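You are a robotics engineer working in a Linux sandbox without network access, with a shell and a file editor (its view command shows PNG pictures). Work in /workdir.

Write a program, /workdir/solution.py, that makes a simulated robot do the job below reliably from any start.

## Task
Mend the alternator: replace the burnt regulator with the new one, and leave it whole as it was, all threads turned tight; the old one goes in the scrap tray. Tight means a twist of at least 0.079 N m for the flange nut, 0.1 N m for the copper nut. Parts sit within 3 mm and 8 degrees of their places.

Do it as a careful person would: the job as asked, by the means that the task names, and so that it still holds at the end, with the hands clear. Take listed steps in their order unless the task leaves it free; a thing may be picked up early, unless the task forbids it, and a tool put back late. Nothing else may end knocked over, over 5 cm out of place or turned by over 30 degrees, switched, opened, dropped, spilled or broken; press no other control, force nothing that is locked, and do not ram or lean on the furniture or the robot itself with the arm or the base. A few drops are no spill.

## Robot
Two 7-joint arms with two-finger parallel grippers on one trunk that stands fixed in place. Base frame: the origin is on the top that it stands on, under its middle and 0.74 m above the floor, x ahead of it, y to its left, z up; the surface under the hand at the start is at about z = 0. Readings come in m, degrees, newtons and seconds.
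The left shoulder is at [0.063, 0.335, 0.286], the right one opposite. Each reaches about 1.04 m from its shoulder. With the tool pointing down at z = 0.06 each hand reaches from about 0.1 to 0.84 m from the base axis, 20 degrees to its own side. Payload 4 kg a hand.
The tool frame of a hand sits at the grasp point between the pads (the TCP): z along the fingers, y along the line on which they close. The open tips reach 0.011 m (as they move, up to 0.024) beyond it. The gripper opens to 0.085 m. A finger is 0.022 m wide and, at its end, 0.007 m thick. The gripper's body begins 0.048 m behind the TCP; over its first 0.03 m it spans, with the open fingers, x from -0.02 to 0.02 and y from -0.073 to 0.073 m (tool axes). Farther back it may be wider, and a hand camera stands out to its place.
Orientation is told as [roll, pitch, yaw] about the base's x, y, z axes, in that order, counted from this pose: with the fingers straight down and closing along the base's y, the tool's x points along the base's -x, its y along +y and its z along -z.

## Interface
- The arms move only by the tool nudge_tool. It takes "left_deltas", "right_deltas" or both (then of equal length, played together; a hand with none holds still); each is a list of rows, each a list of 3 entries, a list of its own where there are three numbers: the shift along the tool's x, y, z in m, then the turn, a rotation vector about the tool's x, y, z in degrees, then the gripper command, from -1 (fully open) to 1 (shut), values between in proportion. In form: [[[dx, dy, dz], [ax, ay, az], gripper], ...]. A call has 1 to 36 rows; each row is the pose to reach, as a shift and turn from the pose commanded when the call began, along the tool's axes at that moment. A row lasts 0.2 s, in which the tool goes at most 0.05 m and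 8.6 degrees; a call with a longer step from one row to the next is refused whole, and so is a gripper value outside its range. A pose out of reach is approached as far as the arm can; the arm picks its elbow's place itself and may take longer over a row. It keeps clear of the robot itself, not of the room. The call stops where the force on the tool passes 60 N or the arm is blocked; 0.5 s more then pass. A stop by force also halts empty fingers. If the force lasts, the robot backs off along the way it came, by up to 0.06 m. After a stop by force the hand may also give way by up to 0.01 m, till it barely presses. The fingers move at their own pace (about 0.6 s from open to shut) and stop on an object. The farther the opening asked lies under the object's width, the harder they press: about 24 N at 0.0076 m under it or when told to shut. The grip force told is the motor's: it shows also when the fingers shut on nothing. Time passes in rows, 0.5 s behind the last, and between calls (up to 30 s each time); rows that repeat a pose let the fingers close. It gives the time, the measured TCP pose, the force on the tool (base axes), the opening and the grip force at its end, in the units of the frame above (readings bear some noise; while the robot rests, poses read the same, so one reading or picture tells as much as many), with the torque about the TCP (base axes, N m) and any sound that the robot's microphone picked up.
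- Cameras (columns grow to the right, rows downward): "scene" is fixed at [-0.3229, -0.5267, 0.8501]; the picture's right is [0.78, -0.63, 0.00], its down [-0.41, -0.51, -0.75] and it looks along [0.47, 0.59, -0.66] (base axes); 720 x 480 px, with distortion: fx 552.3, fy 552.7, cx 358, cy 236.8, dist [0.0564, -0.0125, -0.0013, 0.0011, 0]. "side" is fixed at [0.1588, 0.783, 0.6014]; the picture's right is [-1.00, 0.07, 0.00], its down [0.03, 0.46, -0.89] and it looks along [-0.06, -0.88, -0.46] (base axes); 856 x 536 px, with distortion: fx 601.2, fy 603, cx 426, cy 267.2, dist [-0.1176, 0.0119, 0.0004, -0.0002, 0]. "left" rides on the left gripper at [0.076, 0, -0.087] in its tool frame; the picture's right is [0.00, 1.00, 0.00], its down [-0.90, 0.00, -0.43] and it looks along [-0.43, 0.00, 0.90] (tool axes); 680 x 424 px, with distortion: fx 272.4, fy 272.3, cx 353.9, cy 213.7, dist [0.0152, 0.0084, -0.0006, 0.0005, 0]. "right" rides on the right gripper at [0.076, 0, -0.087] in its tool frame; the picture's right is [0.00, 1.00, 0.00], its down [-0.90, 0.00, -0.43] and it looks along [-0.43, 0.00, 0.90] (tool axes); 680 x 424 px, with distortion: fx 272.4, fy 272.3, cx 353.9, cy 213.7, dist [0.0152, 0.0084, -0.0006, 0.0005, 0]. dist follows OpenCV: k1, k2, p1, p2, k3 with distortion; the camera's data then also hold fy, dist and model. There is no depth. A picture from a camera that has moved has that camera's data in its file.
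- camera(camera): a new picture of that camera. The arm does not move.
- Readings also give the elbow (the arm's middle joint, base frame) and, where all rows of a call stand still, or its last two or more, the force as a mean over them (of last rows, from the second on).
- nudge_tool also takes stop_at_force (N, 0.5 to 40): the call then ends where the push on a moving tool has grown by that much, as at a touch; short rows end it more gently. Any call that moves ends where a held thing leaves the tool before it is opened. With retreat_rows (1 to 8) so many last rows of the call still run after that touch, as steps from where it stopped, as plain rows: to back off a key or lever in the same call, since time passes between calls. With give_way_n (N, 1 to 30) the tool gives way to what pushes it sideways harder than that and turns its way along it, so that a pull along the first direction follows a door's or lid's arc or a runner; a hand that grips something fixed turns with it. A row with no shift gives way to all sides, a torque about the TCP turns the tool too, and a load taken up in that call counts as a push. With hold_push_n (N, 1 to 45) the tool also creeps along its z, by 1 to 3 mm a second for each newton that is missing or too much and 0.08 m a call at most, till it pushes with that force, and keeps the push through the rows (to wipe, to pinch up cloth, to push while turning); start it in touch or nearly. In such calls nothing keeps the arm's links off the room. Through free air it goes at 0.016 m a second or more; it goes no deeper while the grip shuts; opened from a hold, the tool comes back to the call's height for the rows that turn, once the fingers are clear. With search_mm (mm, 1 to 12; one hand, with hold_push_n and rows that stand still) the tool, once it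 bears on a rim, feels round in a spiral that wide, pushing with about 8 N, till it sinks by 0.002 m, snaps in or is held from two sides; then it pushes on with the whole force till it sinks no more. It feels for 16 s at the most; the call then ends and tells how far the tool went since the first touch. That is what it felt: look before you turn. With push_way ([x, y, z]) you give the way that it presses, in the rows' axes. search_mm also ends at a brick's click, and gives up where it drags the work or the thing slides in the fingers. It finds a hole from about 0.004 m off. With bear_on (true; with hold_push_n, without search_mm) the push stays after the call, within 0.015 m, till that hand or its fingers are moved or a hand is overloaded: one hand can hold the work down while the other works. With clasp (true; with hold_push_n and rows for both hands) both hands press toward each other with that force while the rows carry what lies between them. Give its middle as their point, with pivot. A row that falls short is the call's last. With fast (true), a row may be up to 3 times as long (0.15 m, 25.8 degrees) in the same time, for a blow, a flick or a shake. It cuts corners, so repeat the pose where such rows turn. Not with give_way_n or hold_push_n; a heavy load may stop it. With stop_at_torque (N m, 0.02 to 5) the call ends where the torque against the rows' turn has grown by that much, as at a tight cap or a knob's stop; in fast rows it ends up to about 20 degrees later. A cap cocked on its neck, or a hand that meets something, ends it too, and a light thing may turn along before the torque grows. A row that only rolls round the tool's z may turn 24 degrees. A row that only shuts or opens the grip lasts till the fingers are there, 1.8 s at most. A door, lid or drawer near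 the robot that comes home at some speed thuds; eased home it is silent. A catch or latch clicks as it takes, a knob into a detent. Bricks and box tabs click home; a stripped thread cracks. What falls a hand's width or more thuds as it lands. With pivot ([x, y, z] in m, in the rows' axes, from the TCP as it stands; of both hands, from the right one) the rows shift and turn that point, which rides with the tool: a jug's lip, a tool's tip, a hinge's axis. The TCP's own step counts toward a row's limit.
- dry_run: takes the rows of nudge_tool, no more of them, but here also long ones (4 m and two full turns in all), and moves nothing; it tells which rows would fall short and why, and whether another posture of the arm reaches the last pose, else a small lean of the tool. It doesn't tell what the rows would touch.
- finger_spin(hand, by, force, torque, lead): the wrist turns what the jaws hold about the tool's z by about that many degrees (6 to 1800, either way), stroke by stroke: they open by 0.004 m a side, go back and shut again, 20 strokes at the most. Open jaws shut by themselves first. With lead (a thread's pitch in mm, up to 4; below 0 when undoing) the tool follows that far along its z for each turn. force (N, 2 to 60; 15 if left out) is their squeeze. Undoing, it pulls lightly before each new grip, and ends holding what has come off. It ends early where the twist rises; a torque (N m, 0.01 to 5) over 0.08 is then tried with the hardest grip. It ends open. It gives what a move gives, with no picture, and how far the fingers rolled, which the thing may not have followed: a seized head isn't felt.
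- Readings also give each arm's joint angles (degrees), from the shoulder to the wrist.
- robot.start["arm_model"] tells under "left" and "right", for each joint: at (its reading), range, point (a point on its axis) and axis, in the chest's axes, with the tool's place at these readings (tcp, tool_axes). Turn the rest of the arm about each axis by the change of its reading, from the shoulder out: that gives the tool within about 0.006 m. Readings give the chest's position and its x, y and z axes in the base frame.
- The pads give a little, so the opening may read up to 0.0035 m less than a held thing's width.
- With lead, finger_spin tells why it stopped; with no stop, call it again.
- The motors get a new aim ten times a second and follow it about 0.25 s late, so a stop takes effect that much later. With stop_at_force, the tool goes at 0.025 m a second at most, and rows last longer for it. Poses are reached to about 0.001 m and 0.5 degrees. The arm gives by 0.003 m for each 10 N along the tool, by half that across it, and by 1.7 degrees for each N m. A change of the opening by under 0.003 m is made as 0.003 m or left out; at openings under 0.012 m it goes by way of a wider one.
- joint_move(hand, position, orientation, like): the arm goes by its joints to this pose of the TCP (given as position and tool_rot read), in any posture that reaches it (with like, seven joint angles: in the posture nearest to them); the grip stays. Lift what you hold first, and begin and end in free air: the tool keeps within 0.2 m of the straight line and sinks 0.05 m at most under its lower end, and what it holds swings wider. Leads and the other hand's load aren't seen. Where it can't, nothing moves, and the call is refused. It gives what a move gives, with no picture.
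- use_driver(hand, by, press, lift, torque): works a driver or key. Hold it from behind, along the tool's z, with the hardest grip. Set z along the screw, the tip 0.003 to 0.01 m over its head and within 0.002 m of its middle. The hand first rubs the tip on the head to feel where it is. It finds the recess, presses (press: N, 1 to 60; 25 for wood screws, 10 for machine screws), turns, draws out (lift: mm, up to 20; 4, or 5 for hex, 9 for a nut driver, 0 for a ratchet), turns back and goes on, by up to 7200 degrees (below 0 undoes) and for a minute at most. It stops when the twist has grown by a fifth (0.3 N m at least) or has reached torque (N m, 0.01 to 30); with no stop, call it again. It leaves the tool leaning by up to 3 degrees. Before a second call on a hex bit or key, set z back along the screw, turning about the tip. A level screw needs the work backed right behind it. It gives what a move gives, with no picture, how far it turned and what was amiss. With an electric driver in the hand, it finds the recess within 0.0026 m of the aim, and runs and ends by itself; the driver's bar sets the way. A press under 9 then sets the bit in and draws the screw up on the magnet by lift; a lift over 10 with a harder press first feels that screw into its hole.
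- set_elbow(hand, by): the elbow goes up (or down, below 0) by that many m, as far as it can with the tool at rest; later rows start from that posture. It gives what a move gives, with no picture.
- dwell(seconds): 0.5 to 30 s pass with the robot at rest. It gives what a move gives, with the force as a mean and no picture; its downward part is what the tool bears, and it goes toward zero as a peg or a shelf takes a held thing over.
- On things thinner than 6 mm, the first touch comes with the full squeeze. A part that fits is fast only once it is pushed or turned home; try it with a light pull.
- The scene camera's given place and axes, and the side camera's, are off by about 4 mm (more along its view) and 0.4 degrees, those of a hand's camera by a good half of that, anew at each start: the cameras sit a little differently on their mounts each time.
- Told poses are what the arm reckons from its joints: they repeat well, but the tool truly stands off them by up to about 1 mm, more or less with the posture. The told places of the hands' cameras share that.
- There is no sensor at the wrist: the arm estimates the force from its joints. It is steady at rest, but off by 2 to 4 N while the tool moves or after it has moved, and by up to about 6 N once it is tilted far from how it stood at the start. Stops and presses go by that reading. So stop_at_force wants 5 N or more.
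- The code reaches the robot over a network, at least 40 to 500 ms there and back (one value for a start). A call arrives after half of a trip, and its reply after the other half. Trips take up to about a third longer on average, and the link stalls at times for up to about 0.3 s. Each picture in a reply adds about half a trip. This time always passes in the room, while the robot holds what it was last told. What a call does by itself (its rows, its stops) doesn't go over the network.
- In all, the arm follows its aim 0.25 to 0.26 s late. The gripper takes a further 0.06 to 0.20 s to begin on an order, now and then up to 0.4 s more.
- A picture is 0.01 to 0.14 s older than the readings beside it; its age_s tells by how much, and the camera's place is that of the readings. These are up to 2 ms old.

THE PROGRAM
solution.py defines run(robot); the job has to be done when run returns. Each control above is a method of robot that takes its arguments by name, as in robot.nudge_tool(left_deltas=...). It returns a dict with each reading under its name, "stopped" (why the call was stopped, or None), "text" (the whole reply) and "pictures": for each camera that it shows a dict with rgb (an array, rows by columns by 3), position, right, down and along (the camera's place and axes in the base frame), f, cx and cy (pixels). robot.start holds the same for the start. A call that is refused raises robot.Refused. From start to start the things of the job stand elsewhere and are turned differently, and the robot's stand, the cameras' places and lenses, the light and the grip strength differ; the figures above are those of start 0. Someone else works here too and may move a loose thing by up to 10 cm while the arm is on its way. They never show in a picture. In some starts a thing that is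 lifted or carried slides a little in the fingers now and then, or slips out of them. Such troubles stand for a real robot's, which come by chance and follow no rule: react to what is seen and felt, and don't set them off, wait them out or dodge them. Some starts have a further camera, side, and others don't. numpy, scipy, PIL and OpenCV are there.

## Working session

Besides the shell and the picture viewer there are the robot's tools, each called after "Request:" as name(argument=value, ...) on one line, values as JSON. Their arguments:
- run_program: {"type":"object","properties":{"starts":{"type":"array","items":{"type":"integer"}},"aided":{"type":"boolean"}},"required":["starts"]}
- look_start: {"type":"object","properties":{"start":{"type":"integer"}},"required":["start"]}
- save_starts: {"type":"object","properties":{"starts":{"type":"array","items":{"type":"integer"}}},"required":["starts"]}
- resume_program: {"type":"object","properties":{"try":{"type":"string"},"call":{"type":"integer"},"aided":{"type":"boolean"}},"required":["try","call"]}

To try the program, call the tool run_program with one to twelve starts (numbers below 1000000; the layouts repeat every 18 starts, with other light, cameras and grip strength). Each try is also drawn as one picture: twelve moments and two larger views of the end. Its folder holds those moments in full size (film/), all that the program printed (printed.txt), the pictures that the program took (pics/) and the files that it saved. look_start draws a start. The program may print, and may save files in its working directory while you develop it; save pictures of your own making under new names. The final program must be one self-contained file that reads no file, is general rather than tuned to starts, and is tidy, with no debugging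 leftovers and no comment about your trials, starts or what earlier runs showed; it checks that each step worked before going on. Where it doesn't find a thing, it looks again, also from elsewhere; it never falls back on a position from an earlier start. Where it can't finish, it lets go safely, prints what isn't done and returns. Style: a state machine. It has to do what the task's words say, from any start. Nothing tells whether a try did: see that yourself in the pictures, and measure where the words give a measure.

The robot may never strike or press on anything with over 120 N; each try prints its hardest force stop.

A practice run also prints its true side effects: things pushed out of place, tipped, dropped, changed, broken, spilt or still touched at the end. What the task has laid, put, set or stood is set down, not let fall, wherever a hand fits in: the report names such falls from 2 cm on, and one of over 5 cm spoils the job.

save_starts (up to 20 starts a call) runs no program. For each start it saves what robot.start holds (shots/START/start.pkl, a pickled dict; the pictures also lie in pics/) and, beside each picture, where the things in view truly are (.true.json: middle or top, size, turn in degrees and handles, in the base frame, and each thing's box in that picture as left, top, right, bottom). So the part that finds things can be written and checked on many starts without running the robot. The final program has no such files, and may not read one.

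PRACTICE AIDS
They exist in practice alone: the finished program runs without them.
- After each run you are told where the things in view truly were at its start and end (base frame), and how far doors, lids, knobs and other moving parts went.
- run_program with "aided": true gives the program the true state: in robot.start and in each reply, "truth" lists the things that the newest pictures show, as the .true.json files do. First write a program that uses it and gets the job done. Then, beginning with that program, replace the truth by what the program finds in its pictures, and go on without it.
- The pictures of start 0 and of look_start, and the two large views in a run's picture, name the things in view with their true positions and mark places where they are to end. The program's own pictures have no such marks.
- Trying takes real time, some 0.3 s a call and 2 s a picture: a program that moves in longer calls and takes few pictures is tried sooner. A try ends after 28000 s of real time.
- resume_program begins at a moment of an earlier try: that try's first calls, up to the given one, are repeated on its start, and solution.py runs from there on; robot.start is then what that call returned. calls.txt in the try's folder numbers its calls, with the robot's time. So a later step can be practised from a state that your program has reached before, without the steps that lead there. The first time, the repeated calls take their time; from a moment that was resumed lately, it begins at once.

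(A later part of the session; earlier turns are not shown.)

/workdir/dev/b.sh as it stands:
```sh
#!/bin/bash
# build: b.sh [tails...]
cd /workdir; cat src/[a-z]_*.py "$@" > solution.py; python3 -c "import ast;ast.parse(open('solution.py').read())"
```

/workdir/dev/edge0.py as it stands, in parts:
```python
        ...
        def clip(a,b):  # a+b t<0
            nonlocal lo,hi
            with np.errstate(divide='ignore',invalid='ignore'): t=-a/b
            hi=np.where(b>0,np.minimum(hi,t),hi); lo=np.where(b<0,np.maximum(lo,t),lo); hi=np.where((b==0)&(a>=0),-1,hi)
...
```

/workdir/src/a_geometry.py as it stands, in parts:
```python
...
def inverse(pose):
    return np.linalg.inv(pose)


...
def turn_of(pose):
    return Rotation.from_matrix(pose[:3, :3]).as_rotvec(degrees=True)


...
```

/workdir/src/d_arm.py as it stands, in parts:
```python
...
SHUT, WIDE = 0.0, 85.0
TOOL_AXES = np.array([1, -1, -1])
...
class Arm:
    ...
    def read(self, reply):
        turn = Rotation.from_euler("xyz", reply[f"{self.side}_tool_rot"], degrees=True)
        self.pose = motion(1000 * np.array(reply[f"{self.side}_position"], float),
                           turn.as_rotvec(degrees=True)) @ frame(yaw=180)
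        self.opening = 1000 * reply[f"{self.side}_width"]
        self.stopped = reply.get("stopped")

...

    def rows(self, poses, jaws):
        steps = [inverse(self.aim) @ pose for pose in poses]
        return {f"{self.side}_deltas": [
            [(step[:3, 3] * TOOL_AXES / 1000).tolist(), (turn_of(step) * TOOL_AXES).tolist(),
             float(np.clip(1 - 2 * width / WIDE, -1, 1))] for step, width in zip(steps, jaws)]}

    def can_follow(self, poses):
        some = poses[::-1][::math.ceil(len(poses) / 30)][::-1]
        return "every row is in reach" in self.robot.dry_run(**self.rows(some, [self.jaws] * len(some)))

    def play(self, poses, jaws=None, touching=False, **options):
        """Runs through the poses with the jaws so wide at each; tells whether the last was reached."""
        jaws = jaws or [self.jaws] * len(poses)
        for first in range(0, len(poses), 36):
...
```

Request:
run_program(starts=[36,38,41,43,48,52], aided=true)

```text
start 36: the program ran to its end; ended at 17 s after 54 calls; force stops 0; side effects: none; picture: runs/014_start36/film.png
truly, at the start (base frame, m): new regulator middle [0.009, -0.135, 0.012], turned 38.0 degrees; slip ring guard middle [0.148, 0.07, 0.146], turned -90.0 degrees; alternator cover middle [0.15, 0.07, 0.153], turned -90.0 degrees; insulating bush middle [0.185, 0.1, 0.167], turned -90.0 degrees; flange nut middle [0.124, 0.11, 0.165], turned -90.0 degrees; flange nut middle [0.124, 0.03, 0.165], turned -90.0 degrees; copper nut middle [0.185, 0.1, 0.177], turned -90.0 degrees; burnt regulator middle [0.117, 0.07, 0.146], turned -90.0 degrees; scrap top [0.154, -0.165, 0.004], turned -100.0 degrees; alternator leaflet middle [0.423, 0.047, 0.133], turned -106.0 degrees;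 bearing cap middle [0.385, -0.26, 0.01], turned -92.0 degrees; scrap tray middle [0.154, -0.165, 0.015], turned -100.0 degrees
truly, at the end (base frame, m): new regulator middle [0.009, -0.135, 0.012], turned 38.0 degrees; slip ring guard middle [0.148, 0.07, 0.146], turned -90.0 degrees; alternator cover middle [0.15, 0.07, 0.153], turned -90.0 degrees; insulating bush middle [0.185, 0.1, 0.167], turned -90.0 degrees; flange nut middle [0.124, 0.11, 0.165], turned -90.0 degrees; flange nut middle [0.124, 0.03, 0.165], turned -90.0 degrees; copper nut middle [0.185, 0.1, 0.177], turned -90.0 degrees; burnt regulator middle [0.117, 0.07, 0.146], turned -90.0 degrees; scrap top [0.154, -0.165, 0.004], turned -100.0 degrees; alternator leaflet middle [0.423, 0.047, 0.133], turned -106.0 degrees; bearing cap middle [0.385, -0.26, 0.01], turned -92.0 degrees; scrap tray middle [0.154, -0.165, 0.015], turned -100.0 degrees
end SURVEY None 0

start 38: the program ran to its end; ended at 17 s after 54 calls; force stops 0; side effects: none; picture: runs/014_start38/film.png
truly, at the start (base frame, m): new regulator middle [0.062, 0.169, 0.012], turned -63.0 degrees; slip ring guard middle [0.198, 0.12, 0.146], turned -90.0 degrees; alternator cover middle [0.2, 0.12, 0.153], turned -90.0 degrees; insulating bush middle [0.235, 0.15, 0.167], turned -90.0 degrees; flange nut middle [0.174, 0.16, 0.165], turned -90.0 degrees; flange nut middle [0.174, 0.08, 0.165], turned -90.0 degrees; copper nut middle [0.235, 0.15, 0.177], turned -90.0 degrees; burnt regulator middle [0.167, 0.12, 0.146], turned -90.0 degrees; scrap top [0.136, -0.122, 0.004], turned -73.0 degrees; alternator leaflet middle [0.438, 0.127, 0.133], turned -98.0 degrees
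truly, at the end (base frame, m): new regulator middle [0.062, 0.169, 0.012], turned -63.0 degrees; slip ring guard middle [0.198, 0.12, 0.146], turned -90.0 degrees; alternator cover middle [0.2, 0.12, 0.153], turned -90.0 degrees; insulating bush middle [0.235, 0.15, 0.167], turned -90.0 degrees; flange nut middle [0.174, 0.16, 0.165], turned -90.0 degrees; flange nut middle [0.174, 0.08, 0.165], turned -90.0 degrees; copper nut middle [0.235, 0.15, 0.177], turned -90.0 degrees; burnt regulator middle [0.167, 0.12, 0.146], turned -90.0 degrees; scrap top [0.136, -0.122, 0.004], turned -73.0 degrees; alternator leaflet middle [0.438, 0.127, 0.133], turned -98.0 degrees
end SURVEY None 0

start 41: the program ran to its end; ended at 2 s after 18 calls; force stops 0; side effects: none; picture: runs/014_start41/film.png
truly, at the start (base frame, m): new regulator middle [0.068, -0.133, 0.012], turned -111.0 degrees; slip ring guard middle [0.198, 0.02, 0.146], turned -90.0 degrees; alternator cover middle [0.2, 0.02, 0.153], turned -90.0 degrees; insulating bush middle [0.235, 0.05, 0.167], turned -90.0 degrees; flange nut middle [0.174, 0.06, 0.165], turned -90.0 degrees; flange nut middle [0.174, -0.02, 0.165], turned -90.0 degrees; copper nut middle [0.235, 0.05, 0.177], turned -90.0 degrees; burnt regulator middle [0.167, 0.02, 0.146], turned -90.0 degrees; scrap top [0.22, -0.194, 0.004], turned -73.0 degrees; alternator leaflet middle [0.47, 0.062, 0.133], turned -99.0 degrees; scrap tray middle [0.22, -0.194, 0.015], turned -73.0 degrees
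truly, at the end (base frame, m): new regulator middle [0.068, -0.133, 0.012], turned -111.0 degrees; slip ring guard middle [0.198, 0.02, 0.146], turned -90.0 degrees; alternator cover middle [0.2, 0.02, 0.153], turned -90.0 degrees; insulating bush middle [0.235, 0.05, 0.167], turned -90.0 degrees; flange nut middle [0.174, 0.06, 0.165], turned -90.0 degrees; flange nut middle [0.174, -0.02, 0.165], turned -90.0 degrees; copper nut middle [0.235, 0.05, 0.177], turned -90.0 degrees; burnt regulator middle [0.167, 0.02, 0.146], turned -90.0 degrees; scrap top [0.22, -0.194, 0.004], turned -73.0 degrees; alternator leaflet middle [0.47, 0.062, 0.133], turned -99.0 degrees; scrap tray middle [0.22, -0.194, 0.015], turned -73.0 degrees
end SURVEY None 0

start 43: the program ran to its end; ended at 14 s after 54 calls; force stops 0; side effects: none; picture: runs/014_start43/film.png
truly, at the start (base frame, m): new regulator middle [0.034, -0.196, 0.012], turned -38.0 degrees; alternator cover middle [0.2, 0.12, 0.153], turned -90.0 degrees; insulating bush middle [0.235, 0.15, 0.167], turned -90.0 degrees; flange nut middle [0.174, 0.16, 0.165], turned -90.0 degrees; flange nut middle [0.174, 0.08, 0.165], turned -90.0 degrees; copper nut middle [0.235, 0.15, 0.177], turned -90.0 degrees; burnt regulator middle [0.167, 0.12, 0.146], turned -90.0 degrees; scrap top [0.197, -0.115, 0.004], turned -116.0 degrees; alternator leaflet middle [0.443, 0.087, 0.133], turned -97.0 degrees
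truly, at the end (base frame, m): new regulator middle [0.034, -0.196, 0.012], turned -38.0 degrees; alternator cover middle [0.2, 0.12, 0.153], turned -90.0 degrees; insulating bush middle [0.235, 0.15, 0.167], turned -90.0 degrees; flange nut middle [0.174, 0.16, 0.165], turned -90.0 degrees; flange nut middle [0.174, 0.08, 0.165], turned -90.0 degrees; copper nut middle [0.235, 0.15, 0.177], turned -90.0 degrees; burnt regulator middle [0.167, 0.12, 0.146], turned -90.0 degrees; scrap top [0.197, -0.115, 0.004], turned -116.0 degrees; alternator leaflet middle [0.443, 0.087, 0.133], turned -97.0 degrees
end SURVEY None 0

start 48: the program ran to its end; ended at 6 s after 18 calls; force stops 0; side effects: none; picture: runs/014_start48/film.png
truly, at the start (base frame, m): new regulator middle [0.044, -0.183, 0.012], turned 3.0 degrees; slip ring guard middle [0.198, 0.02, 0.146], turned -90.0 degrees; alternator cover middle [0.2, 0.02, 0.153], turned -90.0 degrees; insulating bush middle [0.235, 0.05, 0.167], turned -90.0 degrees; flange nut middle [0.174, 0.06, 0.165], turned -90.0 degrees; flange nut middle [0.174, -0.02, 0.165], turned -90.0 degrees; copper nut middle [0.235, 0.05, 0.177], turned -90.0 degrees; burnt regulator middle [0.167, 0.02, 0.146], turned -90.0 degrees; scrap top [0.193, -0.18, 0.004], turned -93.0 degrees; alternator leaflet middle [0.418, -0.02, 0.133], turned -92.0 degrees; scrap tray middle [0.193, -0.18, 0.015], turned -93.0 degrees; bearing cap middle [0.435, -0.31, 0.01], turned -92.0 degrees
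truly, at the end (base frame, m): new regulator middle [0.044, -0.183, 0.012], turned 3.0 degrees; slip ring guard middle [0.198, 0.02, 0.146], turned -90.0 degrees; alternator cover middle [0.2, 0.02, 0.153], turned -90.0 degrees; insulating bush middle [0.235, 0.05, 0.167], turned -90.0 degrees; flange nut middle [0.174, 0.06, 0.165], turned -90.0 degrees; flange nut middle [0.174, -0.02, 0.165], turned -90.0 degrees; copper nut middle [0.235, 0.05, 0.177], turned -90.0 degrees; burnt regulator middle [0.167, 0.02, 0.146], turned -90.0 degrees; scrap top [0.193, -0.18, 0.004], turned -93.0 degrees; alternator leaflet middle [0.418, -0.02, 0.133], turned -92.0 degrees; scrap tray middle [0.193, -0.18, 0.015], turned -93.0 degrees; bearing cap middle [0.435, -0.31, 0.01], turned -92.0 degrees
end SURVEY None 0

start 52: the program ran to its end; ended at 18 s after 54 calls; force stops 0; side effects: none; picture: runs/014_start52/film.png
truly, at the start (base frame, m): new regulator middle [0.252, 0.059, 0.012], turned 74.0 degrees; alternator cover middle [0.15, 0.07, 0.153], turned -90.0 degrees; insulating bush middle [0.185, 0.1, 0.167], turned -90.0 degrees; flange nut middle [0.124, 0.11, 0.165], turned -90.0 degrees; flange nut middle [0.124, 0.03, 0.165], turned -90.0 degrees; copper nut middle [0.185, 0.1, 0.177], turned -90.0 degrees; burnt regulator middle [0.117, 0.07, 0.146], turned -90.0 degrees; scrap top [0.206, -0.132, 0.004], turned -105.0 degrees; alternator leaflet middle [0.439, 0.004, 0.133], turned -88.0 degrees; scrap tray middle [0.206, -0.132, 0.015], turned -105.0 degrees; bearing cap middle [0.385, -0.26, 0.01], turned -92.0 degrees
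truly, at the end (base frame, m): new regulator middle [0.252, 0.059, 0.012], turned 74.0 degrees; alternator cover middle [0.15, 0.07, 0.153], turned -90.0 degrees; insulating bush middle [0.185, 0.1, 0.167], turned -90.0 degrees; flange nut middle [0.124, 0.11, 0.165], turned -90.0 degrees; flange nut middle [0.124, 0.03, 0.165], turned -90.0 degrees; copper nut middle [0.185, 0.1, 0.177], turned -90.0 degrees; burnt regulator middle [0.117, 0.07, 0.146], turned -90.0 degrees; scrap top [0.206, -0.132, 0.004], turned -105.0 degrees; alternator leaflet middle [0.439, 0.004, 0.133], turned -88.0 degrees; scrap tray middle [0.206, -0.132, 0.015], turned -105.0 degrees; bearing cap middle [0.385, -0.26, 0.01], turned -92.0 degrees
end SURVEY None 0
```

```bash
cd /workdir; head -8 runs/014_start36/log.txt | cut -c1-260; head -5 runs/014_start41/log.txt | cut -c1-260
```

```text
STATE SURVEY None call 0 t 0 cpu 0
  dry right hand would fall short: row 27, 28 (row 27: joint 6, 7 at its end (1 is at the shoulder); short by 0.008 m and 157.0 degrees; another posture of the arm reaches the last pose)
  dry right hand would fall short: row 16 (row 16: joint 6, 7 at its end (1 is at the shoulder); short by 0.015 m and 156.0 degrees; another posture of the arm reaches the last pose)
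  dry right hand would fall short: row 17 (row 17: joint 6, 7 at its end (1 is at the shoulder); short by 0.015 m and 156.0 degrees; another posture of the arm reaches the last pose)
  dry right hand would fall short: row 27, 28 (row 27: joint 6, 7 at its end (1 is at the shoulder); short by 0.008 m and 157.0 degrees; another posture of the arm reaches the last pose)
  dry right hand would fall short: row 16 (row 16: joint 6, 7 at its end (1 is at the shoulder); short by 0.015 m and 156.0 degrees; another posture of the arm reaches the last pose)
  dry right hand would fall short: row 17 (row 17: joint 6, 7 at its end (1 is at the shoulder); short by 0.015 m and 156.0 degrees; another posture of the arm reaches the last pose)
PRINT survey: there is no clear way for the arm
STATE SURVEY None call 0 t 0 cpu 0
  dry right hand would fall short: row 26, 27 (row 26: joint 6, 7 at its end (1 is at the shoulder); short by 0.007 m and 163.0 degrees; another posture of the arm reaches the last pose)
  dry right hand would fall short: row 26, 27 (row 26: joint 6, 7 at its end (1 is at the shoulder); short by 0.007 m and 163.0 degrees; another posture of the arm reaches the last pose)
PRINT survey: there is no clear way for the arm
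STATE BACK_OFF None call 2 t 0 cpu 0
```

```bash
cd /workdir; python3 - <<'E'
s=open('/workdir/src/d_arm.py').read()
a=s.index("    def rows("); b=s.index("    def can_follow(")
s=s[:a]+'''    def rows(self, poses, jaws):
        rows, last = [], np.zeros(3)
        for pose, width in zip(poses, jaws):
            step = inverse(self.aim) @ pose
            turn = turn_of(step)
            if np.linalg.norm(turn - last) > 180:
                turn *= 1 - 360 / np.linalg.norm(turn)
            last = turn
            rows.append([(step[:3, 3] * TOOL_AXES / 1000).tolist(), (turn * TOOL_AXES).tolist(),
                         float(np.clip(1 - 2 * width / WIDE, -1, 1))])
        return {f"{self.side}_deltas": rows}

'''+s[b:]
open('/workdir/src/d_arm.py','w').write(s)
E
dev/b.sh dev/log.py dev/aid.py
```

```text
(no output)
```

Request:
run_program(starts=[38,52], aided=true)

```text
start 38: the program ran to its end; ended at 805 s after 313 calls; force stops 0; side effects: none; picture: runs/015_start38/film.png
truly, at the start (base frame, m): new regulator middle [0.062, 0.169, 0.012], turned -63.0 degrees; slip ring guard middle [0.198, 0.12, 0.146], turned -90.0 degrees; alternator cover middle [0.2, 0.12, 0.153], turned -90.0 degrees; insulating bush middle [0.235, 0.15, 0.167], turned -90.0 degrees; flange nut middle [0.174, 0.16, 0.165], turned -90.0 degrees; flange nut middle [0.174, 0.08, 0.165], turned -90.0 degrees; copper nut middle [0.235, 0.15, 0.177], turned -90.0 degrees; burnt regulator middle [0.167, 0.12, 0.146], turned -90.0 degrees; scrap top [0.136, -0.122, 0.004], turned -73.0 degrees; alternator leaflet middle [0.438, 0.127, 0.133], turned -98.0 degrees
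truly, at the end (base frame, m): new regulator middle [0.168, 0.12, 0.146], turned -90.0 degrees; alternator cover middle [0.2, 0.12, 0.153], turned -90.0 degrees; insulating bush middle [0.256, -0.092, 0.006], turned -118.0 degrees; flange nut middle [0.321, 0.335, 0.004], turned 75.0 degrees; flange nut middle [0.174, 0.08, 0.165], turned 173.0 degrees; copper nut middle [0.239, -0.037, 0.005], turned 0.0 degrees; burnt regulator middle [0.137, -0.121, 0.016], turned -163.0 degrees; scrap top [0.136, -0.122, 0.004], turned -73.0 degrees; clear lid middle [0.24, -0.445, 0.032], turned -90.0 degrees; fuse board leaflet middle [0.474, -0.7, 0.133], turned -90.0 degrees; black relay middle [0.105, -0.51, 0.026], turned -90.0 degrees; grey relay middle [0.105, -0.45, 0.026], turned -90.0 degrees
end PICK_UP flange nut 804

start 52: the program ran to its end; ended at 819 s after 387 calls; force stops 0; side effects: none; picture: runs/015_start52/film.png
truly, at the start (base frame, m): new regulator middle [0.252, 0.059, 0.012], turned 74.0 degrees; alternator cover middle [0.15, 0.07, 0.153], turned -90.0 degrees; insulating bush middle [0.185, 0.1, 0.167], turned -90.0 degrees; flange nut middle [0.124, 0.11, 0.165], turned -90.0 degrees; flange nut middle [0.124, 0.03, 0.165], turned -90.0 degrees; copper nut middle [0.185, 0.1, 0.177], turned -90.0 degrees; burnt regulator middle [0.117, 0.07, 0.146], turned -90.0 degrees; scrap top [0.206, -0.132, 0.004], turned -105.0 degrees; alternator leaflet middle [0.439, 0.004, 0.133], turned -88.0 degrees; scrap tray middle [0.206, -0.132, 0.015], turned -105.0 degrees; bearing cap middle [0.385, -0.26, 0.01], turned -92.0 degrees
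truly, at the end (base frame, m): new regulator middle [0.117, 0.07, 0.146], turned -90.0 degrees; alternator cover middle [0.15, 0.07, 0.153], turned -90.0 degrees; insulating bush middle [0.289, -0.011, 0.006], turned -108.0 degrees; flange nut middle [0.092, -0.085, 0.004], turned 15.0 degrees; flange nut middle [0.124, 0.03, 0.165], turned 153.0 degrees; copper nut middle [0.285, 0.171, 0.005], turned 90.0 degrees; burnt regulator middle [0.207, -0.13, 0.016], turned -135.0 degrees; scrap top [0.206, -0.132, 0.004], turned -105.0 degrees; clear lid middle [0.19, -0.495, 0.032], turned -90.0 degrees; fuse board leaflet middle [0.424, -0.75, 0.133], turned -90.0 degrees
end PICK_UP flange nut 818
```

```bash
cd /workdir; for r in runs/015_*; do echo $r; grep -E "^(STATE|PRINT|SURVEY|MOVED|SEARCH|END)|truth|dry" $r/log.txt | cut -c1-170 | head -90; done
```

```text
runs/015_start38
STATE SURVEY None call 0 t 0 cpu 0
SURVEY [200.4 121.2   0.   -0.1] [440.  127.5   0.   -9. ] [ 137.5 -120.     0.    16.5] [ 68.5 173.5   0.   27.5] [1.9 2.  3.5]
STATE TAKE_OFF copper nut call 27 t 49 cpu 11
    truth copper nut [ 235.  151.  193. -120.] 0 [0.193, 0.202] exp [ 235.3  151.5  192.4 -120.2]
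STATE PUT_ASIDE copper nut call 57 t 187 cpu 12
    truth copper nut [239. -37.   0.  90.] 0 [0.0, 0.009] exp [239.7 -35.7   0.   89.9]
STATE TAKE_OFF insulating bush call 63 t 199 cpu 12
    truth insulating bush [235. 151. 193.   2.] 0 [0.193, 0.205] exp [235.3 150.8 193.5  -0. ]
STATE PUT_ASIDE insulating bush call 69 t 209 cpu 12
    truth insulating bush [256. -92.   0. -28.] 0 [0.0, 0.012] exp [256.7 -92.2   0.  -30.1]
STATE TAKE_OFF flange nut call 75 t 219 cpu 12
    truth flange nut [ 174.  160.  179. -120.] 0 [0.179, 0.188] exp [ 174.2  161.2  179.7 -120.2]
STATE PUT_ASIDE flange nut call 105 t 323 cpu 12
    truth flange nut [321. 335.   0. 165.] 0 [0.0, 0.009] exp [321.  336.3   0.  164.8]
STATE TAKE_OFF flange nut call 111 t 333 cpu 12
    truth flange nut [ 174.   80.  179. -120.] 0 [0.179, 0.188] exp [ 174.2   81.3  179.2 -120.1]
STATE PUT_ASIDE flange nut call 141 t 444 cpu 12
    truth flange nut [ 299. -124.    0.  135.] 0 [0.0, 0.009] exp [ 300.  -124.1    0.   135. ]
STATE TAKE_OFF alternator cover call 147 t 455 cpu 13
    truth alternator cover [201. 121. 193.   0.] 0 [0.193, 0.241] exp [200.6 121.2 193.3  -0.1]
STATE PUT_ASIDE alternator cover call 153 t 467 cpu 13
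    truth alternator cover [ 303. -249.    0.    0.] 0 [0.0, 0.048] exp [ 303.9 -248.7    0.    -0.2]
STATE TAKE_OFF slip ring guard call 159 t 477 cpu 13
    truth slip ring guard [200.5 120.  161.    0. ] 0 [0.161, 0.184] exp [200.5 120.8 160.9  -0.1]
STATE PUT_ASIDE slip ring guard call 165 t 488 cpu 13
    truth slip ring guard [ 356.6 -141.4    0.   -75. ] 0 [0.0, 0.023] exp [ 356.6 -140.4    0.   -75. ]
STATE TAKE_OFF burnt regulator call 171 t 498 cpu 13
    truth burnt regulator [174.4 120.  179.    0. ] 1 [0.179, 0.203] exp [174.2 120.7 178.4  -0.1]
STATE SCRAP burnt regulator call 177 t 510 cpu 13
    truth burnt regulator [ 138.9 -127.1    4.   -73. ] 0 [0.004, 0.028] exp [ 139.7 -126.7    4.   -73.4]
STATE PICK_UP new regulator call 183 t 520 cpu 13
    truth new regulator [ 67.7 171.9   0.   27. ] 0 [0.0, 0.024] exp [ 68.5 173.5   0.   27.5]
    truth new regulator [ 67.7 171.9  21.   27. ] 0 [0.021, 0.045] exp [ 68.  172.   20.6  27. ]
STATE PUT_ASIDE new regulator call 195 t 545 cpu 14
    truth new regulator [ 436.  -139.6    0.    90. ] 0 [0.0, 0.024] exp [ 436.1 -139.6    0.    90. ]
STATE PICK_UP new regulator call 202 t 564 cpu 14
    truth new regulator [ 436.  -139.6    0.    90. ] 0 [0.0, 0.024] exp [ 436.1 -139.6    0.    90. ]
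    truth new regulator [ 436.  -140.6   20.    90. ] 0 [0.02, 0.044] exp [ 436.8 -140.4   20.3   90.1]
STATE FIT new regulator call 213 t 586 cpu 15
    truth new regulator [174.4 120.  179.    0. ] 0 [0.179, 0.203] exp [174.6 120.6 179.1  -0.2]
    truth new regulator [174.4 120.  134.    0. ] 0 [0.134, 0.158] exp [174.  121.2 134.   -0.1]
STATE PICK_UP slip ring guard call 222 t 602 cpu 15
    truth slip ring guard [ 356.6 -141.4    0.   -75. ] 0 [0.0, 0.023] exp [ 356.6 -140.4    0.   -75. ]
    truth slip ring guard [ 356.6 -140.4   20.   -75. ] 0 [0.02, 0.043] exp [ 356.4 -139.7   20.7  -74.9]
STATE FIT slip ring guard call 231 t 616 cpu 15
    truth slip ring guard [201.5 122.  161.    0. ] 0 [0.161, 0.184] exp [201.2 122.2 160.5  -0.1]
    truth slip ring guard [200.5 121.  134.    0. ] 0 [0.134, 0.157] exp [200.4 121.2 134.   -0.1]
STATE PICK_UP alternator cover call 240 t 629 cpu 15
    truth alternator cover [ 303. -249.    0.    0.] 0 [0.0, 0.048] exp [ 303.9 -248.7    0.    -0.2]
    truth alternator cover [ 304. -250.   20.    0.] 0 [0.02, 0.068] exp [ 304.1 -248.9   19.7   -0.2]
STATE FIT alternator cover call 249 t 641 cpu 15
    truth alternator cover [201. 121. 192.   0.] 0 [0.192, 0.241] exp [200.4 121.7 192.   -0.2]
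    truth alternator cover [200. 120. 129.   0.] 0 [0.129, 0.177] exp [200.4 121.2 129.   -0.1]
STATE PICK_UP flange nut call 258 t 658 cpu 15
    truth flange nut [ 299. -124.    0.  135.] 0 [0.0, 0.009] exp [ 300.  -124.1    0.   135. ]
    truth flange nut [ 300. -124.   20.  135.] 0 [0.02, 0.029] exp [ 300.3 -124.2   20.1  134.7]
STATE FIT flange nut call 267 t 670 cpu 15
    truth flange nut [174.  81. 179. -95.] 0 [0.179, 0.188] exp [174.4  82.1 178.8 -95.4]
STATE TIGHTEN flange nut call 273 t 681 cpu 15
    truth flange nut [174.  80. 161. -97.] 0 [0.161, 0.17] exp [173.9  81.3 161.   -0.1]
STATE PICK_UP flange nut call 297 t 784 cpu 15
PRINT flange nut: there is no clear way for the arm
STATE BACK_OFF flange nut call 297 t 784 cpu 16
STATE PICK_UP flange nut call 299 t 787 cpu 16
PRINT flange nut: there is no clear way for the arm
STATE BACK_OFF flange nut call 299 t 787 cpu 16
STATE PICK_UP flange nut call 301 t 789 cpu 16
PRINT flange nut: there is no clear way for the arm
STATE BACK_OFF flange nut call 301 t 789 cpu 16
STATE PICK_UP flange nut call 303 t 792 cpu 16
PRINT flange nut: there is no clear way for the arm
STATE BACK_OFF flange nut call 303 t 792 cpu 16
STATE PICK_UP flange nut call 305 t 795 cpu 16
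PRINT flange nut: there is no clear way for the arm
STATE BACK_OFF flange nut call 305 t 795 cpu 16
STATE PICK_UP flange nut call 307 t 797 cpu 16
PRINT flange nut: there is no clear way for the arm
STATE BACK_OFF flange nut call 307 t 797 cpu 16
STATE PICK_UP flange nut call 309 t 800 cpu 16
PRINT flange nut: there is no clear way for the arm
STATE BACK_OFF flange nut call 309 t 800 cpu 16
STATE PICK_UP flange nut call 311 t 802 cpu 16
PRINT flange nut: there is no clear way for the arm
STATE BACK_OFF flange nut call 311 t 802 cpu 16
STATE PICK_UP flange nut call 313 t 804 cpu 16
PRINT flange nut: there is no clear way for the arm
PRINT Not done
END t 804.4
runs/015_start52
STATE SURVEY None call 0 t 0 cpu 0
SURVEY [151.1  71.6   0.    0.1] [442.5   7.5   0.    1. ] [ 207.5 -130.     0.   -15. ] [248.5  64.    0.  162.5] [-1.7  0.5 -0.5]
STATE TAKE_OFF copper nut call 26 t 43 cpu 11
    truth copper nut [ 186.  101.  193. -120.] 1 [0.193, 0.202] exp [ 185.5  101.5  192.7 -119.8]
STATE PUT_ASIDE copper nut call 57 t 169 cpu 11
    truth copper nut [285. 171.   0. 180.] 0 [0.0, 0.009] exp [ 283.9  172.     0.  -180. ]
STATE TAKE_OFF insulating bush call 63 t 179 cpu 11
    truth insulating bush [186. 100. 193.  -3.] 0 [0.193, 0.205] exp [186.1 101.4 193.5   0.3]
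STATE PUT_ASIDE insulating bush call 69 t 189 cpu 11
    truth insulating bush [289. -11.   0. -18.] 0 [0.0, 0.012] exp [288.4  -8.6   0.  -15. ]
STATE TAKE_OFF flange nut call 75 t 198 cpu 11
    truth flange nut [ 125.  110.  179. -120.] 0 [0.179, 0.188] exp [ 124.4  111.1  179.6 -120.1]
STATE PUT_ASIDE flange nut call 105 t 327 cpu 11
    truth flange nut [ 92. -85.   0. 105.] 0 [0.0, 0.009] exp [ 92.5 -84.1   0.  105.2]
STATE TAKE_OFF flange nut call 111 t 339 cpu 12
    truth flange nut [ 124.   31.  179. -120.] 0 [0.179, 0.188] exp [ 124.8   31.5  179.4 -119.7]
STATE PUT_ASIDE flange nut call 141 t 448 cpu 12
    truth flange nut [ 44. -97.   0. 120.] 0 [0.0, 0.009] exp [ 44.7 -96.3   0.  120.1]
STATE TAKE_OFF alternator cover call 147 t 460 cpu 12
    truth alternator cover [151.  70. 192.   0.] 0 [0.192, 0.241] exp [151.7  70.9 193.9   0.4]
STATE PUT_ASIDE alternator cover call 153 t 471 cpu 12
    truth alternator cover [321. 327.   0.  75.] 0 [0.0, 0.048] exp [320.6 327.7   0.   74.9]
STATE TAKE_OFF slip ring guard call 159 t 482 cpu 12
    truth slip ring guard [150.5  71.  161.    0. ] 0 [0.161, 0.184] exp [151.2  71.7 161.2  -0.1]
STATE PUT_ASIDE slip ring guard call 165 t 492 cpu 12
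    truth slip ring guard [  64.  -148.5    0.   -90. ] 0 [0.0, 0.023] exp [  64.  -148.3    0.   -89.8]
STATE TAKE_OFF burnt regulator call 171 t 503 cpu 13
    truth burnt regulator [124.4  71.  179.    0. ] 1 [0.179, 0.203] exp [124.7  71.6 178.8  -0. ]
STATE SCRAP burnt regulator call 177 t 516 cpu 13
    truth burnt regulator [ 211.5 -134.5    4.   -45. ] 0 [0.004, 0.028] exp [ 212.1 -134.4    4.   -44.9]
STATE PICK_UP new regulator call 183 t 525 cpu 13
    truth new regulator [245.8  60.8   0.  164. ] 0 [0.0, 0.024] exp [248.5  64.    0.  162.5]
    truth new regulator [244.8  59.8  21.  164. ] 0 [0.021, 0.045] exp [245.8  60.4  20.5 164. ]
STATE PUT_ASIDE new regulator call 192 t 541 cpu 13
    truth new regulator [ 199.3 -281.2    0.  -105. ] 0 [0.0, 0.024] exp [ 200.5 -280.1    0.  -104.8]
STATE PICK_UP new regulator call 198 t 551 cpu 13
    truth new regulator [ 199.3 -281.2    0.  -105. ] 0 [0.0, 0.024] exp [ 200.5 -280.1    0.  -104.8]
    truth new regulator [ 199.3 -281.2   19.  -105. ] 0 [0.019, 0.044] exp [ 199.9 -281.2   19.9 -105. ]
STATE FIT new regulator call 207 t 562 cpu 13
    truth new regulator [124.4  71.  178.    0. ] 0 [0.178, 0.203] exp [125.3  71.6 178.8  -0.1]
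    truth new regulator [123.4  70.  134.    0. ] 0 [0.134, 0.158] exp [124.7  71.5 134.    0.1]
STATE PICK_UP slip ring guard call 216 t 579 cpu 13
    truth slip ring guard [  64.  -148.5    0.   -90. ] 0 [0.0, 0.023] exp [  64.  -148.3    0.   -89.8]
    truth slip ring guard [  63.  -148.5   20.   -90. ] 0 [0.02, 0.043] exp [  63.6 -148.6   20.5  -89.8]
STATE FIT slip ring guard call 225 t 592 cpu 14
    truth slip ring guard [149.5  71.  161.    0. ] 0 [0.161, 0.184] exp [150.7  71.8 160.9   0.1]
    truth slip ring guard [150.5  71.  134.    0. ] 0 [0.134, 0.157] exp [151.1  71.6 134.    0.1]
STATE PICK_UP alternator cover call 234 t 606 cpu 14
    truth alternator cover [321. 327.   0.  75.] 0 [0.0, 0.048] exp [320.6 327.7   0.   74.9]
    truth alternator cover [320. 327.  20.  75.] 0 [0.02, 0.068] exp [319.9 327.4  20.4  75.1]
STATE FIT alternator cover call 243 t 618 cpu 14
    truth alternator cover [151.  71. 193.   0.] 0 [0.193, 0.241] exp [151.   71.7 192.6   0.2]
    truth alternator cover [150.  70. 129.   0.] 0 [0.129, 0.177] exp [151.1  71.6 129.    0.1]
STATE PICK_UP flange nut call 252 t 636 cpu 14
    truth flange nut [ 44. -97.   0. 120.] 0 [0.0, 0.009] exp [ 44.7 -96.3   0.  120.1]
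    truth flange nut [ 44. -98.  20. 120.] 1 [0.02, 0.029] exp [ 44.3 -96.7  20.8 120.1]
STATE FIT flange nut call 261 t 648 cpu 14
    truth flange nut [ 126.   32.  178. -108.] 1 [0.178, 0.186] exp [ 125.    32.   177.9 -107.8]
STATE TIGHTEN flange nut call 275 t 670 cpu 14
    truth flange nut [ 124.   30.  161. -117.] 0 [0.161, 0.17] exp [124.8  31.6 161.    0.1]
STATE PICK_UP flange nut call 301 t 775 cpu 14
  dry left hand would fall short: row 10, 11, 12, 13, 14, 15, 16, 17, 18, 19, 20, 21, 22, 23, 24, 25, 26, 27, 28, 29, 30 (row 10: joint 6, 7 at its end (1 is at the shoul
  dry left hand would fall short: row 10, 11, 12, 13, 14, 15, 16, 17, 18, 19, 20, 21, 22, 23, 24, 25, 26, 27, 28, 29, 30 (row 10: joint 6, 7 at its end (1 is at the shoul
  dry left hand would fall short: row 6, 7, 8, 9, 10, 11, 12, 13, 14, 15, 16 (row 6: joint 6, 7 at its end (1 is at the shoulder); short by 0.012 m and 16.0 degrees; anot
  dry left hand would fall short: row 5, 6, 7, 8, 9, 10, 11, 12, 13, 14, 15, 16 (row 5: joint 6, 7 at its end (1 is at the shoulder); short by 0.003 m and 3.0 degrees; an
  dry left hand would fall short: row 5, 6, 7, 8, 9, 10, 11, 12, 13, 14, 15, 16 (row 5: joint 6, 7 at its end (1 is at the shoulder); short by 0.003 m and 5.0 degrees; an
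  dry left hand would fall short: row 6, 7, 8, 9, 10, 11, 12, 13, 14, 15, 16, 17 (row 6: joint 6, 7 at its end (1 is at the shoulder); short by 0.009 m and 13.0 degrees; 
  dry left hand would fall short: row 6, 7, 8, 9, 10, 11, 12, 13, 14, 15, 16, 17 (row 6: joint 6, 7 at its end (1 is at the shoulder); short by 0.011 m and 15.0 degrees; 
  dry left hand would fall short: row 6, 7, 8, 9, 10, 11, 12, 13, 14, 15, 16, 17 (row 6: joint 6, 7 at its end (1 is at the shoulder); short by 0.012 m and 17.0 degrees; 
  dry left hand would fall short: row 6, 7, 8, 9, 10, 11, 12, 13, 14, 15, 16, 17, 18 (row 6: joint 6, 7 at its end (1 is at the shoulder); short by 0.008 m and 12.0 degre
  dry left hand would fall short: row 6, 7, 8, 9, 10, 11, 12, 13, 14, 15, 16, 17, 18 (row 6: joint 6, 7 at its end (1 is at the shoulder); short by 0.01 m and 14.0 degree
  dry left hand would fall short: row 6, 7, 8, 9, 10, 11, 12, 13, 14, 15, 16, 17, 18 (row 6: joint 6, 7 at its end (1 is at the shoulder); short by 0.011 m and 16.0 degre
  dry left hand would fall short: row 6, 7, 8, 9, 10, 11, 12, 13, 14, 15, 16, 17, 18, 19 (row 6: joint 6, 7 at its end (1 is at the shoulder); short by 0.008 m and 12.0 d
  dry left hand would fall short: row 10, 11, 12, 13, 14, 15, 16, 17, 18, 19, 20, 21, 22, 23, 24, 25, 26, 27, 28, 29, 30 (row 10: joint 6, 7 at its end (1 is at the shoul
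  dry left hand would fall short: row 10, 11, 12, 13, 14, 15, 16, 17, 18, 19, 20, 21, 22, 23, 24, 25, 26, 27, 28, 29, 30 (row 10: joint 6, 7 at its end (1 is at the shoul
  dry left hand would fall short: row 6, 7, 8, 9, 10, 11, 12, 13, 14, 15, 16 (row 6: joint 6, 7 at its end (1 is at the shoulder); short by 0.012 m and 16.0 degrees; anot
  dry left hand would fall short: row 5, 6, 7, 8, 9, 10, 11, 12, 13, 14, 15, 16 (row 5: joint 6, 7 at its end (1 is at the shoulder); short by 0.003 m and 3.0 degrees; an
  dry left hand would fall short: row 5, 6, 7, 8, 9, 10, 11, 12, 13, 14, 15, 16 (row 5: joint 6, 7 at its end (1 is at the shoulder); short by 0.003 m and 5.0 degrees; an
  dry left hand would fall short: row 6, 7, 8, 9, 10, 11, 12, 13, 14, 15, 16, 17 (row 6: joint 6, 7 at its end (1 is at the shoulder); short by 0.009 m and 13.0 degrees; 
  dry left hand would fall short: row 6, 7, 8, 9, 10, 11, 12, 13, 14, 15, 16, 17 (row 6: joint 6, 7 at its end (1 is at the shoulder); short by 0.011 m and 15.0 degrees; 
  dry left hand would fall short: row 6, 7, 8, 9, 10, 11, 12, 13, 14, 15, 16, 17 (row 6: joint 6, 7 at its end (1 is at the shoulder); short by 0.012 m and 17.0 degrees; 
  dry left hand would fall short: row 6, 7, 8, 9, 10, 11, 12, 13, 14, 15, 16, 17, 18 (row 6: joint 6, 7 at its end (1 is at the shoulder); short by 0.008 m and 12.0 degre
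  dry left hand would fall short: row 6, 7, 8, 9, 10, 11, 12, 13, 14, 15, 16, 17, 18 (row 6: joint 6, 7 at its end (1 is at the shoulder); short by 0.01 m and 14.0 degree
  dry left hand would fall short: row 6, 7, 8, 9, 10, 11, 12, 13, 14, 15, 16, 17, 18 (row 6: joint 6, 7 at its end (1 is at the shoulder); short by 0.011 m and 16.0 degre
  dry left hand would fall short: row 6, 7, 8, 9, 10, 11, 12, 13, 14, 15, 16, 17, 18, 19 (row 6: joint 6, 7 at its end (1 is at the shoulder); short by 0.008 m and 12.0 d
PRINT flange nut: there is no clear way for the arm
STATE BACK_OFF flange nut call 325 t 775 cpu 15
STATE PICK_UP flange nut call 327 t 786 cpu 15
  dry left hand would fall short: row 5, 6, 7, 8, 9, 10, 11, 12, 13, 14, 15, 16 (row 5: joint 6, 7 at its end (1 is at the shoulder); short by 0.003 m and 3.0 degrees; an
  dry left hand would fall short: row 5, 6, 7, 8, 9, 10, 11, 12, 13, 14, 15, 16 (row 5: joint 6, 7 at its end (1 is at the shoulder); short by 0.003 m and 5.0 degrees; an
```

```bash
cd /workdir; for r in runs/015_*; do awk '/STATE FIT flange/{p=1} /STATE PICK_UP flange/{if(p)exit} p' $r/log.txt | cut -c1-200 | sed 's/  */ /g' | awk 'NR<16 || NR>24'; done
```

```text
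STATE FIT flange nut call 267 t 670 cpu 15
 269 [676] l 24 [174.4 82.1 205.3 54.6] w=10.0 gf=21.1 F=[-0.4, -0.7, -0.1] q7=-116 T [ -1.1 -0.3 -26.3 -149.6] tilt 0 
 270 pic
 truth flange nut [174. 81. 179. -95.] 0 [0.179, 0.188] exp [174.4 82.1 178.8 -95.4]
 271 [678] l 2 [173.9 81.4 205.3 54.5] w=10.0 gf=20.9 F=[-0.1, -0.7, 0.3] q7=-116 T [ -0.2 -0.3 -26.3 -149.5] tilt 0 
 272 [679] l 2 [173.9 81.4 205.3 54.5] w=10.0 gf=20.9 F=[-0.2, -0.8, 0.3] q7=-116 T [ -0.2 -0.3 -26.3 -149.5] tilt 0 
 273 [681] l 6 [174. 81. 193.1 54.5] w=10.0 gf=21.1 F=[-1.2, -2.0, -1.7] q7=-114 T [ -0.7 -0.6 -26.1 -150.5] tilt 0 
STATE TIGHTEN flange nut call 273 t 681 cpu 15
 274 [685] l 11 [174.1 80.8 192.7 174.7] w=10.0 gf=20.4 F=[-0.1, -0.5, -1.0] q7=75 T [ 0.1 0.9 -26.7 -149.7] tilt 0 
 275 [691] l 13 [174.2 80.9 192.4 54.9] w=10.0 gf=21.2 F=[0.8, -0.4, -1.1] q7=-116 T [ -0.9 -0.3 -26.4 -29.9] tilt 0 
 276 [695] l 11 [174.2 80.8 191.7 174.7] w=10.0 gf=21.1 F=[-0.4, -1.1, 0.0] q7=70 T [ 0.1 0.9 -25.7 -29.7] tilt 0 
 277 [701] l 13 [174.2 80.9 191.6 54.8] w=10.0 gf=20.7 F=[0.3, -1.0, -0.4] q7=-117 T [ -0.9 -0.3 -25.6 90.2] tilt 0 
 278 [705] l 11 [174.1 80.6 190.9 174.8] w=10.0 gf=20.3 F=[0.2, -1.0, 0.4] q7=65 T [ 0. 0.7 -25.9 90.2] tilt 0 
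 279 [711] l 13 [174.4 81. 190.7 54.9] w=10.0 gf=20.7 F=[-0.3, -0.3, -0.9] q7=-119 T [ -1. -0.2 -25.7 -149.9] tilt 0 
 280 [715] l 11 [173.7 80.8 190.3 174.7] w=10.0 gf=20.4 F=[-1.0, 0.2, -1.1] q7=64 T [ -0.4 0.7 -26.3 -149.7] tilt 0 
 290 [776] l 0 [174.7 80.2 186.6 112.4] w=17.6 gf=0.1 F=[-0.9, -0.3, -0.8] q7=131 T [ 0.1 0.9 -25.6 151.6] tilt 0 the twist at the wrist rose to the torque asked for ['fingers rolled: 214.0']
 291 [777] l 2 [174.2 80.9 187.7 112.4] w=17.6 gf=0.0 F=[-0.8, -0.7, -0.2] q7=131 T [ -0.7 0.7 -26.7 151.6] tilt 0 
 292 [778] l 1 [174.5 81.1 187.7 112.4] w=10.0 gf=20.8 F=[0.2, -0.3, -0.1] q7=131 T [ -0.7 0.8 -26.7 151.6] tilt 0 
 293 [780] l 1 [174.4 81.4 187.7 107.7] w=10.4 gf=20.6 F=[-0.1, -2.2, -1.0] q7=135 T [ -1.2 0.7 -26.7 156.3] tilt 0 
 294 [780] l 1 [174.5 81.4 187.7 102.5] w=10.8 gf=20.3 F=[-0.1, 0.3, -0.6] q7=138 T [ -1.3 0.7 -26.7 160.5] tilt 0 
 295 [782] l 1 [174. 81.1 187.7 102.4] w=24.0 gf=0.1 F=[-0.4, 0.4, -1.0] q7=138 T [ -1.1 0.1 -26.7 160.6] tilt 0 
 296 [784] l 4 [173.8 81.3 232.6 102.5] w=24.0 gf=0.0 F=[0.3, 0.5, -0.5] q7=142 T [ -1.3 -0.2 -71.6 160.5] tilt 0 
 297 pic
 truth flange nut [174. 80. 161. -97.] 0 [0.161, 0.17] exp [173.9 81.3 161. -0.1]
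STATE FIT flange nut call 261 t 648 cpu 14
 263 [655] l 24 [125.1 32. 204.4 42.2] w=9.9 gf=41.0 F=[1.3, 0.9, -0.2] q7=-89 T [ 0.8 -0.7 -26.4 -150.2] tilt 1 
 264 pic
 truth flange nut [ 126. 32. 178. -108.] 1 [0.178, 0.186] exp [ 125. 32. 177.9 -107.8]
 265 [656] l 2 [125.2 31.9 205.8 42.2] w=9.9 gf=40.7 F=[1.3, -0.1, 0.0] q7=-89 T [ 0.8 -0.5 -26.8 -150.2] tilt 1 
 266 [657] l 2 [125.2 32. 205.7 42.2] w=9.9 gf=40.8 F=[1.2, -0.1, -0.1] q7=-89 T [ 0.7 -0.6 -26.7 -150.2] tilt 1 
 267 [659] l 6 [124.4 31. 199. 42.2] w=9.9 gf=41.0 F=[-1.5, -2.5, 2.3] q7=-88 T [ 0.6 -0.4 -27. -150.2] tilt 1 stopped in row 5 (left hand): the force on the tool changed by as much as was 
 268 [661] l 3 [124.5 31.8 205.8 42.2] w=9.9 gf=40.6 F=[1.8, 0.6, -1.4] q7=-90 T [ 0.5 -0.1 -26.8 -150.2] tilt 0 
 269 [662] l 2 [126. 32.6 205.5 42.2] w=9.9 gf=40.8 F=[1.9, 0.9, -1.3] q7=-90 T [ -0.4 -0.4 -26.5 -150.2] tilt 0 
 270 [663] l 2 [125.9 32.5 205.5 42.2] w=9.9 gf=40.6 F=[1.9, 1.0, -1.4] q7=-90 T [ -0.3 -0.4 -26.5 -150.2] tilt 0 
 271 [664] l 6 [125.9 32.4 200.7 42.2] w=9.9 gf=40.6 F=[1.7, -0.1, 0.8] q7=-89 T [ -0.2 -0.3 -26.7 -150.2] tilt 1 stopped in row 4 (left hand): the force on the tool changed by as much as was a
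 272 [666] l 2 [125.8 32.7 205.4 42.2] w=9.9 gf=40.5 F=[0.9, 0.5, -0.2] q7=-90 T [ -0.3 -0.6 -26.4 -150.2] tilt 1 
 273 [667] l 2 [123.7 31.2 205.4 42.2] w=9.9 gf=40.4 F=[0.4, 0.1, -1.2] q7=-90 T [ 0. -0.3 -26.4 -150.2] tilt 1 
 274 [668] l 2 [123.7 31.3 205.5 42.2] w=9.9 gf=40.7 F=[0.3, 0.2, -1.3] q7=-90 T [ 0. -0.4 -26.5 -150.2] tilt 1 
 275 [670] l 6 [123.7 30. 193.9 42.6] w=9.9 gf=40.9 F=[1.7, -0.7, 1.1] q7=-88 T [ 0.2 -0.3 -26.9 -149.6] tilt 0 stopped in row 6 (left hand): the force on the tool changed by as much as was a
 284 [714] l 11 [125.6 29.9 190.2 162.5] w=9.9 gf=41.0 F=[5.6, 0.0, 0.1] q7=64 T [ 1.7 0.4 -26.2 -29.5] tilt 0 
 285 [720] l 13 [123.6 30.2 190.6 42.7] w=9.9 gf=40.8 F=[0.1, -1.1, -0.1] q7=-101 T [ 0.2 -0.5 -26.6 90.3] tilt 0 
 286 [724] l 11 [125.9 30. 190. 162.6] w=9.9 gf=41.0 F=[3.3, 2.1, -0.4] q7=62 T [ 1.8 0.6 -27. 90.4] tilt 0 
 287 [730] l 13 [123.5 30. 189.6 42.6] w=9.9 gf=41.0 F=[-1.2, -0.3, 1.2] q7=-104 T [ 0.4 -0.5 -26.6 -150.6] tilt 0 
 288 [734] l 11 [125.8 29.9 188.9 162.4] w=9.9 gf=40.2 F=[2.2, 1.2, -1.0] q7=65 T [ 1.8 0.5 -26.9 -149.4] tilt 0 
 289 [739] l 13 [123.9 30.6 189.1 42.8] w=9.9 gf=40.7 F=[2.2, 1.2, 0.7] q7=-102 T [ -0.3 -0.5 -27.1 -30.8] tilt 0 
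 290 [744] l 11 [125.2 30.3 188.4 162.3] w=9.9 gf=40.8 F=[4.4, 0.7, -0.7] q7=66 T [ 1.1 0.7 -26.4 -29.3] tilt 0 
 291 [747] l 8 [124.5 30.7 188.3 -77.1] w=9.9 gf=41.2 F=[2.3, 0.4, 0.3] q7=-3 T [ 0.7 -0.5 -26.3 -149.9] tilt 0 
 292 [765] l 0 [124.8 30.5 187.6 102. ] w=16.0 gf=0.1 F=[1.9, 0.0, 0.6] q7=132 T [ -0.5 1. -26.6 150. ] tilt 0 the twist at the wrist rose to the torque asked for ['fingers rolled: 201.0']
 293 [767] l 2 [124.1 31.2 187.9 102. ] w=16.0 gf=0.1 F=[1.6, -0.1, 0.7] q7=132 T [ -1.3 0.4 -26.9 150. ] tilt 0 
 294 [768] l 1 [124.6 31.3 187.9 102. ] w=9.9 gf=41.2 F=[0.4, 0.3, 1.0] q7=132 T [ -1.2 0.7 -26.9 150. ] tilt 0 
 295 [769] l 1 [124.5 31.3 187.7 97.3] w=9.9 gf=40.8 F=[2.3, -0.1, 0.3] q7=135 T [ -1.3 0.6 -26.7 152.7] tilt 0 
 296 [770] l 1 [124.6 31.3 187.7 92.7] w=10.3 gf=41.3 F=[0.3, -0.8, 0.7] q7=139 T [ -1.3 0.6 -26.7 154.3] tilt 0 
 297 [771] l 1 [124.7 31.2 187.7 87.4] w=10.3 gf=40.5 F=[1.7, 0.7, 0.5] q7=142 T [ -1.3 0.6 -26.7 155.6] tilt 0 
 298 [772] l 1 [124.8 31.4 187.7 82.5] w=10.6 gf=41.3 F=[1.0, 0.6, 0.2] q7=146 T [ -1.5 0.5 -26.7 160.5] tilt 0 
 299 [773] l 1 [124.7 31.3 187.7 82. ] w=24.3 gf=0.1 F=[0.8, 0.4, -0.4] q7=146 T [ -1.4 0.4 -26.7 161. ] tilt 0 
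 300 [775] l 4 [124.3 31.3 233.1 82. ] w=24.3 gf=0.1 F=[1.9, 0.6, -1.0] q7=150 T [ -1.5 -0.1 -72.1 161. ] tilt 0 
 301 pic
 truth flange nut [ 124. 30. 161. -117.] 0 [0.161, 0.17] exp [124.8 31.6 161. 0.1]
```

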